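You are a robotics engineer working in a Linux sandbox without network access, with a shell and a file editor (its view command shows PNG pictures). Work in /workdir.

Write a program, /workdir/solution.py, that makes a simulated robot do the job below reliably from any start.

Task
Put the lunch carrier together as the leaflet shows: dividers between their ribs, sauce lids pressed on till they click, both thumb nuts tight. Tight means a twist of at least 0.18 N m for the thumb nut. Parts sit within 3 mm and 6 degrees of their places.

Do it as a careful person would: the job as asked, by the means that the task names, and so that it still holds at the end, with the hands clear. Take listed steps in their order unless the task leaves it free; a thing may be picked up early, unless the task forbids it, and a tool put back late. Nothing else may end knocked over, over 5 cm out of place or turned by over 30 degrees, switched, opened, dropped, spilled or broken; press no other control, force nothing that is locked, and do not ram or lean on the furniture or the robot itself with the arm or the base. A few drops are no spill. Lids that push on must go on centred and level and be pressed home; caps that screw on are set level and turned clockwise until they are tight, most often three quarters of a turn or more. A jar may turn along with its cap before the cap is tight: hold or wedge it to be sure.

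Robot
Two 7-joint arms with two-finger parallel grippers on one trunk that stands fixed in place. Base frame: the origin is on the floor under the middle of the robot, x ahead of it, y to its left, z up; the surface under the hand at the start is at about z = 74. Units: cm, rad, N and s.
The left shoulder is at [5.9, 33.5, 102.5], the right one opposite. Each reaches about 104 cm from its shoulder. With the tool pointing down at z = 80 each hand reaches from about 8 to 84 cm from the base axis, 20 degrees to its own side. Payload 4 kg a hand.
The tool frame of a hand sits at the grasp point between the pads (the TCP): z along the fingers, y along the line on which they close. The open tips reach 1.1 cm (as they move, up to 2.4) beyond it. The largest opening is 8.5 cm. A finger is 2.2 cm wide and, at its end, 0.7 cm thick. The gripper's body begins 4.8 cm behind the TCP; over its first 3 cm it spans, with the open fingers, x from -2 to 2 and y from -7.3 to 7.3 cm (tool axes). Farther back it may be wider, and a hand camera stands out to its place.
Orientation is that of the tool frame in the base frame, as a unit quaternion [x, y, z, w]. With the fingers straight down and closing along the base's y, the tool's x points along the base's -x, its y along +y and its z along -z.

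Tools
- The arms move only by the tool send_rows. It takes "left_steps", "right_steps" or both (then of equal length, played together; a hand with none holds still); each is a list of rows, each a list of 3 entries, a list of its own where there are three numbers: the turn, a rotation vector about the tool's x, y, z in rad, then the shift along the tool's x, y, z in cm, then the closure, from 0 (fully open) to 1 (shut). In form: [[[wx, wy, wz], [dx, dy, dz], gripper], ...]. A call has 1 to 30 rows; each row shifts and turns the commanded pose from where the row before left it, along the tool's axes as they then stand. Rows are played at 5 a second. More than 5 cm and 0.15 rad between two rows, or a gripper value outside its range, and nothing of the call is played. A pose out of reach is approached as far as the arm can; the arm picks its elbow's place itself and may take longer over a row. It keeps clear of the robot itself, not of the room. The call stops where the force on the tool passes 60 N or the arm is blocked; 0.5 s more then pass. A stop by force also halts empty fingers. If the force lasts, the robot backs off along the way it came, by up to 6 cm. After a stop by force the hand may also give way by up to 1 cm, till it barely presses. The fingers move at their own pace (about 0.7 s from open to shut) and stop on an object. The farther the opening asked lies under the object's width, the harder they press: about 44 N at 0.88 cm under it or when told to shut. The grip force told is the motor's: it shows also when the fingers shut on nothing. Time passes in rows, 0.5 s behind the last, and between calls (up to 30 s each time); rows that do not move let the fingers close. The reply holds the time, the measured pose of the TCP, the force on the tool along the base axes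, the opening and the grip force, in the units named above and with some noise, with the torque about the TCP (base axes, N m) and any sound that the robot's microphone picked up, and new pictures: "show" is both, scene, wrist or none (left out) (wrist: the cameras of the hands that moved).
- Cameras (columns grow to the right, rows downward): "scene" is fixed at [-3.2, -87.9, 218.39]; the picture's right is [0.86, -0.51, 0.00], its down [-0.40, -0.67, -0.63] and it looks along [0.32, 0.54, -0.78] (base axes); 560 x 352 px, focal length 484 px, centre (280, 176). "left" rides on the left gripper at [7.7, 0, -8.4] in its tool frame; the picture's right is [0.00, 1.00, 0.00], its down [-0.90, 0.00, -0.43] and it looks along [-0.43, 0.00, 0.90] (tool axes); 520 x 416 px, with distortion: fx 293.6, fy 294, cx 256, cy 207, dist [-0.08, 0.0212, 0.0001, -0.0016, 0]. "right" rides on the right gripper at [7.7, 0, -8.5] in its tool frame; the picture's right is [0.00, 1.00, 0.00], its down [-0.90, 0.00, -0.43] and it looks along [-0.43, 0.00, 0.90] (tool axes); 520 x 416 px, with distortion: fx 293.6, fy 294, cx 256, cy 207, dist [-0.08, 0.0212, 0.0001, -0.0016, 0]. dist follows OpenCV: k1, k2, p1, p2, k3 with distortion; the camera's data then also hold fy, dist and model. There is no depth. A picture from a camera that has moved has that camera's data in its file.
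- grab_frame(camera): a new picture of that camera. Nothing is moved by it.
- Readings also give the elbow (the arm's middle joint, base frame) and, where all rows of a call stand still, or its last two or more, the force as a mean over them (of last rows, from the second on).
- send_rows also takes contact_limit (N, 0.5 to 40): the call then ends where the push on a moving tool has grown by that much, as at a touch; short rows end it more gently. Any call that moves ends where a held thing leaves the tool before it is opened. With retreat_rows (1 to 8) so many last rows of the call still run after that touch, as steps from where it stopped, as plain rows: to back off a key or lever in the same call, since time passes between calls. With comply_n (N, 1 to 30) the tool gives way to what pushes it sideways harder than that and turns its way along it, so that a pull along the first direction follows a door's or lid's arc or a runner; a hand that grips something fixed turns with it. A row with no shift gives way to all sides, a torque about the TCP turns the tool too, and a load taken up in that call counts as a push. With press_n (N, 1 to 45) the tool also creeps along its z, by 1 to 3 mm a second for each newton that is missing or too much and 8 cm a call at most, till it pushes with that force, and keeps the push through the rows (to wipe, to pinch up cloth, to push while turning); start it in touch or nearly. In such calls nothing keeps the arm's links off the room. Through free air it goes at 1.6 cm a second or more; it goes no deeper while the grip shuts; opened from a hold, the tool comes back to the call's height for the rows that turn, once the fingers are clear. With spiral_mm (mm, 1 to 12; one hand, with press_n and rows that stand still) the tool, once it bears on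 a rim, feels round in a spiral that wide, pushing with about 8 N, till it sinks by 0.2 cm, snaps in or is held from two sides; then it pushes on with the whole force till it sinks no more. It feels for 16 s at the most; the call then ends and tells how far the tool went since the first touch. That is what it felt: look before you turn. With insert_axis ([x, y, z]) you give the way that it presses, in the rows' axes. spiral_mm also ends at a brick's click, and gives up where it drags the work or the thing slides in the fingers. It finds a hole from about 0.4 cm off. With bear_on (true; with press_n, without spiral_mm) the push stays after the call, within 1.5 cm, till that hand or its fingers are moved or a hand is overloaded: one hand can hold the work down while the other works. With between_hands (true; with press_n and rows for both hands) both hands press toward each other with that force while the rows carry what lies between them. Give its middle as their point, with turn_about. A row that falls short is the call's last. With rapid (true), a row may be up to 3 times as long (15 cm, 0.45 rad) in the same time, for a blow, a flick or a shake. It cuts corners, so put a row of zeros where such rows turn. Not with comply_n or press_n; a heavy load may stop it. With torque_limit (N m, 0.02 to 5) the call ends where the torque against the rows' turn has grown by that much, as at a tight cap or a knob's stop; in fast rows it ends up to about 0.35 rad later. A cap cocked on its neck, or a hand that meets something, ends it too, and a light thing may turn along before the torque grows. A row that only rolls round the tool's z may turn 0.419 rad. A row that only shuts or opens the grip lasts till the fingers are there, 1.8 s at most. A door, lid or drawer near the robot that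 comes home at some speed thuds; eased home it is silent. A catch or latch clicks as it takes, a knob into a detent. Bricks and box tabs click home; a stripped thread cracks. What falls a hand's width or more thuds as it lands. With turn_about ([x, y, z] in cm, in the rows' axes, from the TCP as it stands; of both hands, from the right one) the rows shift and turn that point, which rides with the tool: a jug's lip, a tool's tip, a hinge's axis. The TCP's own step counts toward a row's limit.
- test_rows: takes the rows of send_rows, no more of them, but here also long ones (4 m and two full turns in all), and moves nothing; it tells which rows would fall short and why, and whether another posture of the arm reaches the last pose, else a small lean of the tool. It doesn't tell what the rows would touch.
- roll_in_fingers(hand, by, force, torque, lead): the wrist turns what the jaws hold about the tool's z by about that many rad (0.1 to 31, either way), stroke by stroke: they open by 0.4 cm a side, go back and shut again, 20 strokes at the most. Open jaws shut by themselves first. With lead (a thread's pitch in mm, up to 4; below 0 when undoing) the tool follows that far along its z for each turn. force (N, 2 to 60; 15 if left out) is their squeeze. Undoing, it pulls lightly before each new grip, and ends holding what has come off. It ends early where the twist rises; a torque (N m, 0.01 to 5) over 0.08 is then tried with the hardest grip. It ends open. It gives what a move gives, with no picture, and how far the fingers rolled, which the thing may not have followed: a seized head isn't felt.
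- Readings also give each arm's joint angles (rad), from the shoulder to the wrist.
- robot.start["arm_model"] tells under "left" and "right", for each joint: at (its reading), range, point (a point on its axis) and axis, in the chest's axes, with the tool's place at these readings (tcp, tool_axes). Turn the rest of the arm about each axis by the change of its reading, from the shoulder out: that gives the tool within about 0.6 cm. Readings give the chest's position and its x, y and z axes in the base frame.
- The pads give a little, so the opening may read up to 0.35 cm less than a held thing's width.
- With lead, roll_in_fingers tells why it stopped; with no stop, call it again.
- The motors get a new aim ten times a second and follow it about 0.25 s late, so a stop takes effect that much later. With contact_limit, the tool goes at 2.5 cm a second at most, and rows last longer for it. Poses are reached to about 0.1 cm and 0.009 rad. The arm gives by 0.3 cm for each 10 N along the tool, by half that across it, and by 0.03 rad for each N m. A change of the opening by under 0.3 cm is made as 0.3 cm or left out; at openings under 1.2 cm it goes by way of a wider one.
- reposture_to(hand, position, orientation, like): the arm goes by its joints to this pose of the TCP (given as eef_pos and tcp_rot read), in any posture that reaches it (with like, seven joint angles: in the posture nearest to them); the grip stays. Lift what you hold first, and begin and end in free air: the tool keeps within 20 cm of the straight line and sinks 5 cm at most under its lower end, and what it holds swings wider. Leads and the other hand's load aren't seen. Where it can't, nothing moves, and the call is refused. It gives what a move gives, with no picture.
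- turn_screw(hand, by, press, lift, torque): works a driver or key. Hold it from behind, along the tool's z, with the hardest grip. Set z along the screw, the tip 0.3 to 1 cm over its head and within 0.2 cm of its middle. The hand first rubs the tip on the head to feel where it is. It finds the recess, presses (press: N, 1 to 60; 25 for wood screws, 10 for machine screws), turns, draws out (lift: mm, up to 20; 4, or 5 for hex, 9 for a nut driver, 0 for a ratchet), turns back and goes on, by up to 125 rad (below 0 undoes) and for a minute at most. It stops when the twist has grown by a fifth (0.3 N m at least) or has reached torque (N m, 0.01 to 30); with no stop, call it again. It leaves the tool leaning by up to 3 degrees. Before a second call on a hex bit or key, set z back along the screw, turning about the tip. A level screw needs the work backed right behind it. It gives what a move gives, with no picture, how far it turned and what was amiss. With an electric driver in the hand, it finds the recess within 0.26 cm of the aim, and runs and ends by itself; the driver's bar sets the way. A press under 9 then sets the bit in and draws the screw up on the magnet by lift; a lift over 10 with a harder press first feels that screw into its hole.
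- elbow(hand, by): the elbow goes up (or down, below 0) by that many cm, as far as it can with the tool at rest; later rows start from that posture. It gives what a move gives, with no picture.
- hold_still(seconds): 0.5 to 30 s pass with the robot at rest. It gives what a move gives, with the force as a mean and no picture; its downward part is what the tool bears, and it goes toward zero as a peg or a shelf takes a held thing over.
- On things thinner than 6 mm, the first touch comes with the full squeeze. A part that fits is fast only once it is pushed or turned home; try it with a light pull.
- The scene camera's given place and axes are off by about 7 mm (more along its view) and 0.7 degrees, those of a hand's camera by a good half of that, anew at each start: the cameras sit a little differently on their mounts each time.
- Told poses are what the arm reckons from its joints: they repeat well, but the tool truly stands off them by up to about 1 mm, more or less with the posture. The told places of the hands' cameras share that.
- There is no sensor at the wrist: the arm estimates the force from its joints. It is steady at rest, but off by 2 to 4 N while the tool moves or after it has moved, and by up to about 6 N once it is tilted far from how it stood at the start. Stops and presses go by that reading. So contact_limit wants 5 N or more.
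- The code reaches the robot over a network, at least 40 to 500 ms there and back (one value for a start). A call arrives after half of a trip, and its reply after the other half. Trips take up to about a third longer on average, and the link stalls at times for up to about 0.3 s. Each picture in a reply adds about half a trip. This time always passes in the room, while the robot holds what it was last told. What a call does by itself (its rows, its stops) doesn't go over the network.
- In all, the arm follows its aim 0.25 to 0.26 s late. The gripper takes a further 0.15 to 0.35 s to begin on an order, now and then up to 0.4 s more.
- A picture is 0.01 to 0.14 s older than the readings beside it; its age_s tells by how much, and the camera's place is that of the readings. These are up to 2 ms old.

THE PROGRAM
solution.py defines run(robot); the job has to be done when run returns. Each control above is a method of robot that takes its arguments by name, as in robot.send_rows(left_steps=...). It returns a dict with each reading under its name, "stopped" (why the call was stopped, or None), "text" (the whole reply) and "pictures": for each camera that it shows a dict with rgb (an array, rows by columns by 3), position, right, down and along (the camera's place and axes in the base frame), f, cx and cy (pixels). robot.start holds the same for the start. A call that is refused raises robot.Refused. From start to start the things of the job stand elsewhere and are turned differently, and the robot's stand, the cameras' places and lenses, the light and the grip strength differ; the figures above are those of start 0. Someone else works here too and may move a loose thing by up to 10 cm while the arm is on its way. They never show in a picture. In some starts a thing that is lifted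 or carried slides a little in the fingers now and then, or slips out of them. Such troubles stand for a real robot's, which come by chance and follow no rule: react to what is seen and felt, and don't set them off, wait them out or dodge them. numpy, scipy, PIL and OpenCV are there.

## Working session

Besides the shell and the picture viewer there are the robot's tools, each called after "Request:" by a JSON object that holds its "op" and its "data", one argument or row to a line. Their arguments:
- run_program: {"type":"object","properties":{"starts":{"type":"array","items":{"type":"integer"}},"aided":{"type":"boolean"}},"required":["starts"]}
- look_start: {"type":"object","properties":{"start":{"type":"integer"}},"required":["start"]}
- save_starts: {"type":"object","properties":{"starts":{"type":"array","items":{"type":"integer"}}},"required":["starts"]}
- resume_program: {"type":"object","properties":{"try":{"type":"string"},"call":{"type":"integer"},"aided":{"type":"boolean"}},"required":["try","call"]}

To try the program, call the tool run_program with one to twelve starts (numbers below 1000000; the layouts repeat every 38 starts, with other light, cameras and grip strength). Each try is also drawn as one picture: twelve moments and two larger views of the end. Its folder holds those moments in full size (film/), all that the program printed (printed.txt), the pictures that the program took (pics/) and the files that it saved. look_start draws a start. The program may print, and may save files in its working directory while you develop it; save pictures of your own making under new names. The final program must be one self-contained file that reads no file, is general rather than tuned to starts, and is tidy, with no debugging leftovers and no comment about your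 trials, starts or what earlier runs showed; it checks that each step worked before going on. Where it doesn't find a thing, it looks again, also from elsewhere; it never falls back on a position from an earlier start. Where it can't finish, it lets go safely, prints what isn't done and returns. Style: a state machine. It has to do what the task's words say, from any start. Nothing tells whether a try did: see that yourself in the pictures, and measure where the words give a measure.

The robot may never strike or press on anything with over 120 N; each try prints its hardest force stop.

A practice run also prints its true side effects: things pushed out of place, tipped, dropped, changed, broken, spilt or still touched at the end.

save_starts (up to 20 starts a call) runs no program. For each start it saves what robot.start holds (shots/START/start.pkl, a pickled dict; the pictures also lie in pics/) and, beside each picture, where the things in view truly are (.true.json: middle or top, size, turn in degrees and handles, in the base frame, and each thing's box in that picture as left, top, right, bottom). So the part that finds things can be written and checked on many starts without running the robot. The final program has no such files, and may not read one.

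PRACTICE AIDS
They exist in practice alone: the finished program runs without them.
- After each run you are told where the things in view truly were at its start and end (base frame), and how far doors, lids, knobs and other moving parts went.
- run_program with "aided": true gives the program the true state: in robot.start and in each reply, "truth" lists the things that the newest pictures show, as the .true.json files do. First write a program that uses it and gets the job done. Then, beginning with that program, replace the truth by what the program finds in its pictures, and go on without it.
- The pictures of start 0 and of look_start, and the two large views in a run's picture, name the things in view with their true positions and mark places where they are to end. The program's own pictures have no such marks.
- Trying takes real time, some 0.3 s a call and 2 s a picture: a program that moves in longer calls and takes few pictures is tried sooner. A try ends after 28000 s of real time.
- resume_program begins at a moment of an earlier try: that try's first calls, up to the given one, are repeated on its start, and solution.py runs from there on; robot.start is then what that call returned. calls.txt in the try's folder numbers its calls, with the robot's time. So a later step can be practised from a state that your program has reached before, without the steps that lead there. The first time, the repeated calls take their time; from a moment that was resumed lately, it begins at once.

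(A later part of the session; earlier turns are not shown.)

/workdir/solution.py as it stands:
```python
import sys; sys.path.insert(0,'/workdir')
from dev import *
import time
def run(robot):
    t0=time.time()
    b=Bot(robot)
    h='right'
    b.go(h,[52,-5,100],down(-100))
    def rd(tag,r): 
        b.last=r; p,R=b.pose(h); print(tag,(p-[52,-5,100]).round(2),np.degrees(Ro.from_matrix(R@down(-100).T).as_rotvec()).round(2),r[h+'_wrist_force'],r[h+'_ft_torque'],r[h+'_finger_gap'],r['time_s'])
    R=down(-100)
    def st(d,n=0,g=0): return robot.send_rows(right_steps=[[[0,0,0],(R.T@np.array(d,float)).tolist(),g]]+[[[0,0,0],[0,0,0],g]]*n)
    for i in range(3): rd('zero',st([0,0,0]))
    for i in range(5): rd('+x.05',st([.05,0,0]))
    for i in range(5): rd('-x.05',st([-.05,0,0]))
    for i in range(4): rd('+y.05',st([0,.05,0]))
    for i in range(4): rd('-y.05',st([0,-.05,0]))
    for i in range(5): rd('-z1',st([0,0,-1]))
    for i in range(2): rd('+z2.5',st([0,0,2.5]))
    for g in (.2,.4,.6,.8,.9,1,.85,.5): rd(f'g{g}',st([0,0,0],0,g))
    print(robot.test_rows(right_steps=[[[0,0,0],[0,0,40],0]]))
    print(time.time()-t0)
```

```bash
cd /workdir && ls -la . src v | head -120
```

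```text
.:
total 31832
drwxr-xr-x  9 agent agent     4096 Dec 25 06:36 .
drwxr-xr-x 22 root  root      4096 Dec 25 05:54 ..
drwxr-xr-x  2 agent agent     4096 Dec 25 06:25 __pycache__
-rw-r--r--  1 agent agent      197 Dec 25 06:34 build.py
-rw-r--r--  1 agent agent 32481211 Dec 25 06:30 d0.pkl
-rw-r--r--  1 agent agent     1397 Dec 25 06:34 dbg.py
-rw-r--r--  1 agent agent     2693 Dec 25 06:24 dev.py
-rw-r--r--  1 agent agent      863 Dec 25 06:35 fing.py
-rw-r--r--  1 agent agent     4911 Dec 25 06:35 geo.pkl
-rw-r--r--  1 agent agent     3259 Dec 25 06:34 geo.py
-rw-r--r--  1 agent agent    18740 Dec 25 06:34 lib.py
-rw-r--r--  1 agent agent      781 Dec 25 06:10 montage.py
drwxr-xr-x  2 agent agent     4096 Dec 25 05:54 pics
-rw-r--r--  1 agent agent      863 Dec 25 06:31 rect.py
drwxr-xr-x 10 agent agent     4096 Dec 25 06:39 runs
drwxr-xr-x 40 agent agent     4096 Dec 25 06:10 shots
-rw-r--r--  1 agent agent      637 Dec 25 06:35 show.py
-rw-r--r--  1 agent agent     1038 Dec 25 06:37 solution.py
drwxr-xr-x  2 agent agent     4096 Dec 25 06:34 src
drwxr-xr-x  3 agent agent     4096 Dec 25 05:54 start0
-rw-r--r--  1 agent agent     1162 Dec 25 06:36 t.py
-rw-r--r--  1 agent agent      868 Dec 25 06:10 tab.py
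drwxr-xr-x  2 agent agent     4096 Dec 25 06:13 v

src:
total 32
drwxr-xr-x 2 agent agent 4096 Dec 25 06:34 .
drwxr-xr-x 9 agent agent 4096 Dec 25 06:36 ..
-rw-r--r-- 1 agent agent 1855 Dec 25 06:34 a_base.py
-rw-r--r-- 1 agent agent 9775 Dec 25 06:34 b_shapes.py
-rw-r--r-- 1 agent agent 7110 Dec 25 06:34 c_edges.py

v:
total 4640
drwxr-xr-x 2 agent agent    4096 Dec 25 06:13 .
drwxr-xr-x 9 agent agent    4096 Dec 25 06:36 ..
-rw-r--r-- 1 agent agent 1314676 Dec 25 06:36 m.png
-rw-r--r-- 1 agent agent 3426817 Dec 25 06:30 m2.png
```

```bash
cd /workdir && cat src/a_base.py src/b_shapes.py src/c_edges.py build.py
```

```text
"""Assembles the three-tier lunch carrier with two arms and their hand cameras.

Lengths are in cm, angles in rad and forces in N.  A pose is a 4 x 4 matrix.  A part's own frame
has its origin in the middle of its underside, z up and x along its length.
"""
import math

import cv2
import numpy as np
from scipy.spatial.transform import Rotation

DEG = math.pi / 180
UP = np.array([0.0, 0.0, 1.0])
HANDS = ("left", "right")


# ---------------------------------------------------------------- poses

def unit(v):
    v = np.asarray(v, float)
    return v / np.maximum(np.linalg.norm(v, axis=-1, keepdims=True), 1e-9)


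def rot(vector):
    return Rotation.from_rotvec(np.asarray(vector, float)).as_matrix()


def rotvec(matrix):
    return Rotation.from_matrix(matrix[:3, :3]).as_rotvec()


def pose(position=(0, 0, 0), matrix=None):
    T = np.eye(4)
    T[:3, 3] = position
    if matrix is not None:
        T[:3, :3] = matrix
    return T


def level(x=0.0, y=0.0, z=0.0, yaw=0.0):
    return pose((x, y, z), rot(UP * yaw))


def inv(T):
    return pose(-T[:3, :3].T @ T[:3, 3], T[:3, :3].T)


def apply(T, points):
    return np.asarray(points, float) @ T[:3, :3].T + T[:3, 3]


def moved(T, shift=(0, 0, 0), turn=(0, 0, 0)):
    """T shifted, and turned about its own origin, along the axes of its parent frame."""
    return pose(T[:3, 3] + shift, rot(turn) @ T[:3, :3])


def raised(T, height):
    return moved(T, UP * height)


def yaw_of(T):
    return math.atan2(T[1, 0], T[0, 0])


def tilt_of(T):
    return math.acos(min(1.0, T[2, 2]))


def wrap(angle, period=2 * math.pi):
    return (angle + period / 2) % period - period / 2


def apart(A, B):
    """Distance between two poses, seen from above."""
    return float(np.linalg.norm(A[:2, 3] - B[:2, 3]))


def heading(angle):
    return np.array([math.cos(angle), math.sin(angle), 0.0])


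# ---------------------------------------------------------------- shapes of the parts

class Shape:
    """Sample points along the edges of a part, and the solids that can hide such points.

    Each sample has a tangent, the normals of the two faces that meet there, a side ("out") and
    whether that side is brighter (+1), darker (-1) or either (0).  On round bars the sample
    lies on the axis and the visible edge runs "beside" it.
    """
    FIELDS = ("point", "tangent", "face_a", "face_b", "out", "beside", "bright", "group")

    def __init__(self):
        self.rows, self.solids, self.groups = [], [], []

    def _add(self, name, point, tangent, face_a, face_b, out, beside=0.0, bright=0):
        if name not in self.groups:
            self.groups.append(name)
        vectors = [np.broadcast_to(np.asarray(v, float), point.shape)
                   for v in (point, tangent, face_a, face_b, out)]
        scalars = [np.full(len(point), v) for v in (float(beside), bright, self.groups.index(name))]
        self.rows.append(vectors + scalars)

    @staticmethod
    def _arc(radius, z, x, count, span):
        angle = span[0] + (np.arange(count) + 0.5) * (span[1] - span[0]) / count
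        radial = np.stack([np.cos(angle), np.sin(angle), 0 * angle], 1)
        return radial * radius + (x, 0, z), np.cross(UP, radial), radial

    def circle(self, name, radius, z, count, x=0.0, hole=False, foot=False, bright=0,
               span=(0, 2 * math.pi)):
        point, tangent, radial = self._arc(radius, z, x, count, span)
        side = -radial if hole else radial
        self._add(name, point, tangent, -UP if foot else UP, side, side, bright=bright)

    def bead(self, name, radius, z, thick, count, bright=0):
        point, tangent, _ = self._arc(radius, z, 0.0, count, (0, 2 * math.pi))
        for beside in (-thick, thick):
            self._add(name, point, tangent, 0, 0, 0, beside, bright)

    def line(self, name, start, end, count, face_a, face_b, bright=0):
        start, end = np.asarray(start, float), np.asarray(end, float)
        point = start + ((np.arange(count) + 0.5) / count)[:, None] * (end - start)
        self._add(name, point, unit(end - start), face_a, face_b, face_b, bright=bright)

    def bar(self, name, start, end, radius, count, bright=0):
        start, end = np.asarray(start, float), np.asarray(end, float)
        point = start + ((np.arange(count) + 0.5) / count)[:, None] * (end - start)
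        for beside in (-radius, radius):
            self._add(name, point, unit(end - start), 0, 0, 0, beside, bright)

    def done(self):
        for k, field in enumerate(self.FIELDS):
            setattr(self, field, np.concatenate([row[k] for row in self.rows]))
        return self


G = dict(rod_x=6.6, rim_r=5.2, rim_z=5.35, rim_t=0.15, wall_r=5.2, ear_z=4.4, ear_r=1.05, ear_hole=0.48, neck=0.75,
         rib_z=3.3, rib_in=0.2, rib_out=0.45, rib_x=4.15, ring_x=2.4, ring_r=2.22, ring_z=0.55,
         lid_r=5.4, lid_in=4.6, lid_z=1.6, lid_floor=0.2, knob_r=0.9, knob_z=1.5,
         bar_z=0.3, bar_hole=0.5, bar_l=7.8, bar_w=1.2, grip_r=0.9, grip_z=3.9, grip_l=2.05, leg_x=2.75, leg_r=0.28,
         disc_r=5.6, disc_z=0.3, tab_x=7.8, tab_w=1.0, rod_r=0.3, tip_r=0.35, tip_l=1.2, rod_z=19.6,
         cup_r=2.0, cup_in=1.72, cup_z=2.6, cap_r=2.1, cap_z=1.2, cap_low=0.6,
         nut_r=1.25, nut_z=1.6, nut_hole=0.42, div_l=4.9, div_t=0.15, div_z=3.4)
X, Y = np.array([1.0, 0, 0]), np.array([0, 1.0, 0])


def pot_shape(ribs):
    s = Shape()
    s.bead("rim", G["rim_r"], G["rim_z"], G["rim_t"], 56, bright=1)
    for side, turn in ((1, 0.0), (-1, math.pi)):
        x = side * G["rod_x"]
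        s.circle("ear", G["ear_r"], G["ear_z"], 14, x, span=(turn - 2.2, turn + 2.2))
        s.circle("hole", G["ear_hole"], G["ear_z"], 12, x, hole=True)
        for y in (-1, 1):
            s.line("ear", (side * 5.45, y * G["neck"], G["ear_z"]), (side * 5.85, y * G["neck"], G["ear_z"]), 2, UP, y * Y)
    s.bar("wall", (0, 0, 0.6), (0, 0, 4.8), G["wall_r"], 8)
    s.solids += [("wall", 0.0, 5.0, 0.0, 5.35), ("disc", 0.0, 5.0, 0.1)]
    return s.done()


def lid_shape():
    s = Shape()
    s.circle("rim", G["lid_r"], G["lid_z"], 56)
    s.circle("dish", G["lid_in"], G["lid_z"], 48, hole=True)
    s.circle("knob", G["knob_r"], G["knob_z"], 24, bright=1)
    s.circle("knob foot", G["knob_r"], G["lid_floor"], 24, foot=True, bright=1)
    s.bar("knob side", (0, 0, 0.4), (0, 0, 1.4), G["knob_r"], 4, bright=1)
    s.solids += [("wall", 0.0, 4.7, 0.0, 1.55), ("disc", 0.0, 4.7, 0.05), ("wall", 0.0, 0.8, 0.0, 1.4)]
    return s.done()


def bar_shape():
    s = Shape()
    z, l, w = G["bar_z"], G["bar_l"], G["bar_w"]
    for side in (-1, 1):
        s.line("plate", (-l, side * w, z), (l, side * w, z), 26, UP, side * Y)
        s.line("end", (side * l, -w, z), (side * l, w, z), 8, UP, side * X)
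        s.circle("hole", G["bar_hole"], z, 12, side * G["rod_x"], hole=True)
        s.bar("leg", (side * G["leg_x"], 0, 0.7), (side * G["leg_x"], 0, 3.0), G["leg_r"], 4)
    s.bar("grip", (-G["grip_l"], 0, G["grip_z"]), (G["grip_l"], 0, G["grip_z"]), G["grip_r"], 10, bright=1)
    s.solids += [("box", (-2.0, -0.7, 3.2), (2.0, 0.7, 4.6)), ("box", (-7.7, -1.1, 0.0), (7.7, 1.1, 0.2))]
    return s.done()


def frame_shape():
    s = Shape()
    z, top = G["disc_z"], G["rod_z"]
    for side, turn in ((1, 0.0), (-1, math.pi)):
        x = side * G["rod_x"]
        s.circle("disc", G["disc_r"], z, 26, span=(turn + 0.22, turn + math.pi - 0.22))
        s.line("tab", (side * G["tab_x"], -G["tab_w"], z), (side * G["tab_x"], G["tab_w"], z), 5, UP, side * X)
        for y in (-1, 1):
            s.line("tab", (side * 5.7, y * G["tab_w"], z), (side * G["tab_x"], y * G["tab_w"], z), 5, UP, y * Y)
        s.bar("rod", (x, 0, 1.0), (x, 0, top - G["tip_l"] - 0.3), G["rod_r"], 22)
        s.bar("tip", (x, 0, top - G["tip_l"]), (x, 0, top - 0.1), G["tip_r"], 5)
        s.circle("top", G["tip_r"], top, 10, x)
        s.solids.append(("wall", x, 0.25, 0.0, top - 0.1))
    return s.done()


def cup_shape():
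    s = Shape()
    s.circle("rim", G["cup_r"], G["cup_z"], 32)
    s.circle("mouth", G["cup_in"], G["cup_z"], 32, hole=True)
    s.bar("wall", (0, 0, 0.3), (0, 0, 2.4), G["cup_r"], 6)
    s.circle("foot", G["cup_r"], 0.0, 32, foot=True)
    s.solids += [("wall", 0.0, 1.85, 0.0, 2.55), ("disc", 0.0, 1.85, 0.1)]
    return s.done()


def cap_shape():
    s = Shape()
    s.circle("rim", G["cap_r"], G["cap_z"], 40)
    s.circle("foot", G["cap_r"], G["cap_low"], 40, foot=True)
    s.solids += [("disc", 0.0, 2.0, 1.1), ("disc", 0.0, 2.0, 0.7)]
    return s.done()


def nut_shape():
    s = Shape()
    s.circle("rim", G["nut_r"], G["nut_z"], 32, bright=1)
    s.circle("foot", G["nut_r"], 0.0, 32, foot=True, bright=1)
    s.bar("wall", (0, 0, 0.1), (0, 0, 1.5), G["nut_r"], 5, bright=1)
    s.circle("hole", G["nut_hole"], G["nut_z"], 12, hole=True, bright=-1)
    s.solids += [("disc", 0.0, 1.15, 1.5), ("wall", 0.0, 1.15, 0.0, 1.5)]
    return s.done()


def divider_shape():
    s = Shape()
    l, t, z = G["div_l"], G["div_t"], G["div_z"]
    for side in (-1, 1):
        s.line("top", (-l, side * t, z), (l, side * t, z), 20, UP, side * Y)
        s.line("foot", (-l, side * t, 0), (l, side * t, 0), 14, -UP, side * Y)
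        s.line("corner", (side * l, -t, z), (side * l, t, z), 2, UP, side * X)
        for y in (-1, 1):
            s.line("end", (side * l, y * t, 0.1), (side * l, y * t, z), 7, side * X, y * Y)
    s.solids.append(("box", (-4.8, -0.1, 0.05), (4.8, 0.1, 3.3)))
    return s.done()


def make_shapes():
    return dict(pot=pot_shape(True), lid=lid_shape(), bar=bar_shape(), frame=frame_shape(), cup=cup_shape(),
                cap=cap_shape(), nut=nut_shape(), divider=divider_shape())


SHAPES = make_shapes()


def tip_reach(gap):
    """How far the finger tips stand beyond the TCP at this opening."""
    return math.sqrt(5.67 ** 2 - (gap / 2 - 0.544) ** 2) - 3.19


def finger_boxes(gap):
    """Boxes in the tool frame that enclose the fingers and their links."""
    tip, half = tip_reach(gap), gap / 2
    spans = [(1.2, half - 0.08, half + 1.5, tip - 3.9, tip + 0.1),
             (1.6, half - 0.08, half + 2.9, tip - 5.8, tip - 3.4),
             (2.1, 0.0, max(6.6, half + 3.3), -9.0, tip - 5.2)]
    boxes = [("box", (-x, min(s * y0, s * y1), z0), (x, max(s * y0, s * y1), z1))
             for x, y0, y1, z0, z1 in spans for s in (-1, 1)]
    return boxes + [("box", (-3.2, -4.0, -10.0), (3.2, 4.0, -4.6))]


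def hidden(points, eye, solids):
    """Which points one of the solids hides from the eye (all in the solids' frame)."""
    ray = eye - points
    near = 0.12 / np.linalg.norm(ray, axis=1)
    ray = np.where(np.abs(ray) < 1e-9, 1e-9, ray)
    found = np.zeros(len(points), bool)
    for kind, *size in solids:
        if kind == "box":
            a, b = (size[0] - points) / ray, (size[1] - points) / ray
            enter, leave = np.minimum(a, b).max(1), np.maximum(a, b).min(1)
            found |= (leave > np.maximum(enter, near)) & (enter < 1)
            continue
        flat = points[:, :2] - (size[0], 0)
        if kind == "disc":
            t = (size[2] - points[:, 2]) / ray[:, 2]
            radial = np.linalg.norm(flat + t[:, None] * ray[:, :2], axis=1)
            found |= (t > near) & (t < 1) & (radial < size[1])
        else:
            a, b = (ray[:, :2] ** 2).sum(1), (flat * ray[:, :2]).sum(1)
            square = b * b - a * ((flat ** 2).sum(1) - size[1] ** 2)
            for root in (-1, 1):
                t = (root * np.sqrt(np.maximum(square, 0)) - b) / a
                z = points[:, 2] + t * ray[:, 2]
                found |= (square > 0) & (t > near) & (t < 1) & (z > size[2]) & (z < size[3])
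    return found


# ---------------------------------------------------------------- cameras and edge fitting

MOUNT = pose((7.68, 0.0, -8.44), np.array([[0.0, -0.9028, -0.43], [1.0, 0.0, 0.0], [0.0, -0.43, 0.9028]]))


class Camera:
    """A hand camera's place on its tool and the corrections to its told lens."""

    def __init__(self):
        self.mount = MOUNT.copy()
        self.lens = np.zeros(4)


class View:
    """One picture, with the pose and opening of the hand that took it."""

    def __init__(self, camera, picture, tcp, gap):
        self.camera, self.picture, self.gap = camera, picture, gap
        axes = np.stack([picture["right"], picture["down"], picture["along"]], 1)
        self.tool = pose(tcp, Rotation.from_matrix(axes @ MOUNT[:3, :3].T).as_matrix())
        self.rgb = cv2.GaussianBlur(picture["rgb"].astype(np.float32) / 255, (0, 0), 0.6)
        self.lab = cv2.cvtColor(self.rgb, cv2.COLOR_RGB2Lab)
        self.height, self.width = self.rgb.shape[:2]
        self.fingers = finger_boxes(gap)

    @property
    def place(self):
        return self.tool @ self.camera.mount

    def project(self, points):
        """Pixels and depths of points given in the base frame."""
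        p, lens = self.picture, self.camera.lens
        local = apply(inv(self.place), points)
        depth = np.maximum(local[..., 2], 0.5)
        x, y = local[..., 0] / depth, local[..., 1] / depth
        k1, k2, p1, p2, _ = p["dist"]
        r2 = x * x + y * y
        bend = (1 + (k1 + lens[3]) * r2 + k2 * r2 * r2) * (1 + lens[0])
        u = p["f"] * (x * bend + 2 * p1 * x * y + p2 * (r2 + 2 * x * x)) + p["cx"] + lens[1]
        v = p["fy"] * (y * bend + 2 * p2 * x * y + p1 * (r2 + 2 * y * y)) + p["cy"] + lens[2]
        return np.stack([u, v], -1), local[..., 2]

    def shows(self, points, margin=3):
        """Which points are inside the picture and not behind the hand's own fingers."""
        pixel, depth = self.project(points)
        inside = ((depth > 2) & (pixel > margin).all(-1)
                  & (pixel[:, 0] < self.width - 1 - margin) & (pixel[:, 1] < self.height - 1 - margin))
        return inside & ~hidden(apply(inv(self.tool), points), self.camera.mount[:3, 3], self.fingers)

    def sample(self, image, pixel):
        pixel = pixel.astype(np.float32)
        return cv2.remap(image, pixel[..., 0], pixel[..., 1], cv2.INTER_CUBIC, borderMode=cv2.BORDER_REPLICATE)


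def outline(shape, T, eye):
    """The samples' places and outward sides in the part's frame, seen from the eye."""
    eye = apply(inv(T), eye)
    sight = shape.point - eye
    across = sight - shape.tangent * (sight * shape.tangent).sum(1, keepdims=True)
    distance = np.maximum(np.linalg.norm(across, axis=1), 1e-6)
    ratio = np.clip(shape.beside / distance, -1, 1)
    side = np.cross(shape.tangent, across) / distance[:, None]
    shift = side * np.sqrt(1 - ratio ** 2)[:, None] - across * (ratio / distance)[:, None]
    point = shape.point + shape.beside[:, None] * shift
    round_bar = shape.beside != 0
    faces_a, faces_b = (sight * shape.face_a).sum(1) < 0, (sight * shape.face_b).sum(1) < 0
    visible = np.where(round_bar, np.abs(ratio) < 0.95, faces_a | faces_b)
    # An edge that only shows as dark against bright is used where it borders the background.
    visible &= round_bar | (shape.bright <= 0) | (faces_a != faces_b)
    out = np.where(round_bar[:, None], shift * np.sign(shape.beside)[:, None],
                   shape.out + shape.face_a * (faces_b & ~faces_a)[:, None] * 50)
    return point, out, visible & ~hidden(point, eye, shape.solids)


class Edges:
    """The visible edge samples of one part in one view, with the picture's edges across them."""
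    STEP = 0.5

    def __init__(self, view, shape, T, span, others=(), groups=None):
        self.view = view
        eye = view.place[:3, 3]
        point, out, visible = outline(shape, T, eye)
        if groups:
            visible &= np.isin(shape.group, [shape.groups.index(g) for g in groups if g in shape.groups])
        world = apply(T, point)
        visible &= view.shows(world)
        for other, place in others:
            back = inv(place)
            visible &= ~hidden(apply(back, world), apply(back, eye), other.solids)
        pixel = view.project(world)[0]
        along = view.project(world + 0.01 * shape.tangent @ T[:3, :3].T)[0] - pixel
        visible &= np.linalg.norm(along, axis=1) > 0.015
        self.index = np.flatnonzero(visible)
        self.group, self.world, self.pixel = shape.group[visible], world[visible], pixel[visible]
        self.offsets = np.arange(-span, span + 0.01, self.STEP)
        along = unit(along[visible])
        normal = along[:, ::-1] * (1, -1)
        # Pixels across the edge for each cm that the sample moves along the base axes.
        slope = np.stack([((view.project(self.world + 0.01 * axis)[0] - self.pixel) * normal).sum(1) / 0.01
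                          for axis in np.eye(3)], 1)
        flip = np.where((slope * (out[visible] @ T[:3, :3].T)).sum(1) < 0, -1.0, 1.0)[:, None]
        self.normal, self.slope = normal * flip, slope * flip
        self.strength = self._profile(along, shape.bright[visible])

    def _profile(self, along, bright):
        if not len(along):
            return np.zeros((0, len(self.offsets)))
        steps = np.arange(self.offsets[0] - 0.5, self.offsets[-1] + 0.51, self.STEP)
        line = self.pixel[:, None] + steps[None, :, None] * self.normal[:, None]
        left, middle, right = (self.view.sample(self.view.lab, line + k * along[:, None]) for k in (-1, 0, 1))
        mean = (left + middle + right) / 3
        change = mean[:, 2:] - mean[:, :-2]
        askew = np.linalg.norm(right - left, axis=2)[:, 1:-1] / 2
        strength = np.where(bright[:, None] != 0, change[..., 0] * bright[:, None], np.linalg.norm(change, axis=2))
        return np.maximum(strength - 0.5 * askew, 0.0)

    def evidence(self):
        """Between 0 and 1 for each sample and offset: how much like an edge the picture is there."""
        padded = np.pad(self.strength, ((0, 0), (4, 4)), mode="edge")
        count = self.strength.shape[1]
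        nearby = np.max([padded[:, k:k + count] for k in range(9)], axis=0)
        return (self.strength / (nearby + 1.5)) ** 2

    def match(self, width):
        """Offset of the likeliest edge from each sample, and the trust in it."""
        s = self.strength
        peak = np.zeros(s.shape, bool)
        peak[:, 1:-1] = (s[:, 1:-1] >= s[:, :-2]) & (s[:, 1:-1] > s[:, 2:])
        merit = peak * s / (s + 6) * np.exp(-0.5 * (self.offsets / width) ** 2)
        best, row = np.clip(merit.argmax(1), 1, s.shape[1] - 2), np.arange(len(s))
        a, b, c = s[row, best - 1], s[row, best], s[row, best + 1]
        offset = self.offsets[best] + self.STEP * np.clip(0.5 * (a - c) / np.minimum(a - 2 * b + c, -1e-6), -1, 1)
        return offset, peak[row, best] * b * b / (b * b + 9)

    def motion(self, centre):
        """Pixels across the edges for a shift, and for a turn about the centre."""
        return np.hstack([self.slope, np.cross(self.world - centre, self.slope)])
import glob,sys
src=''.join(open(f).read() for f in sorted(glob.glob('/workdir/src/*.py')))
open('/workdir/lib.py','w').write(src)
if 'sol' in sys.argv: open('/workdir/solution.py','w').write(src)
```

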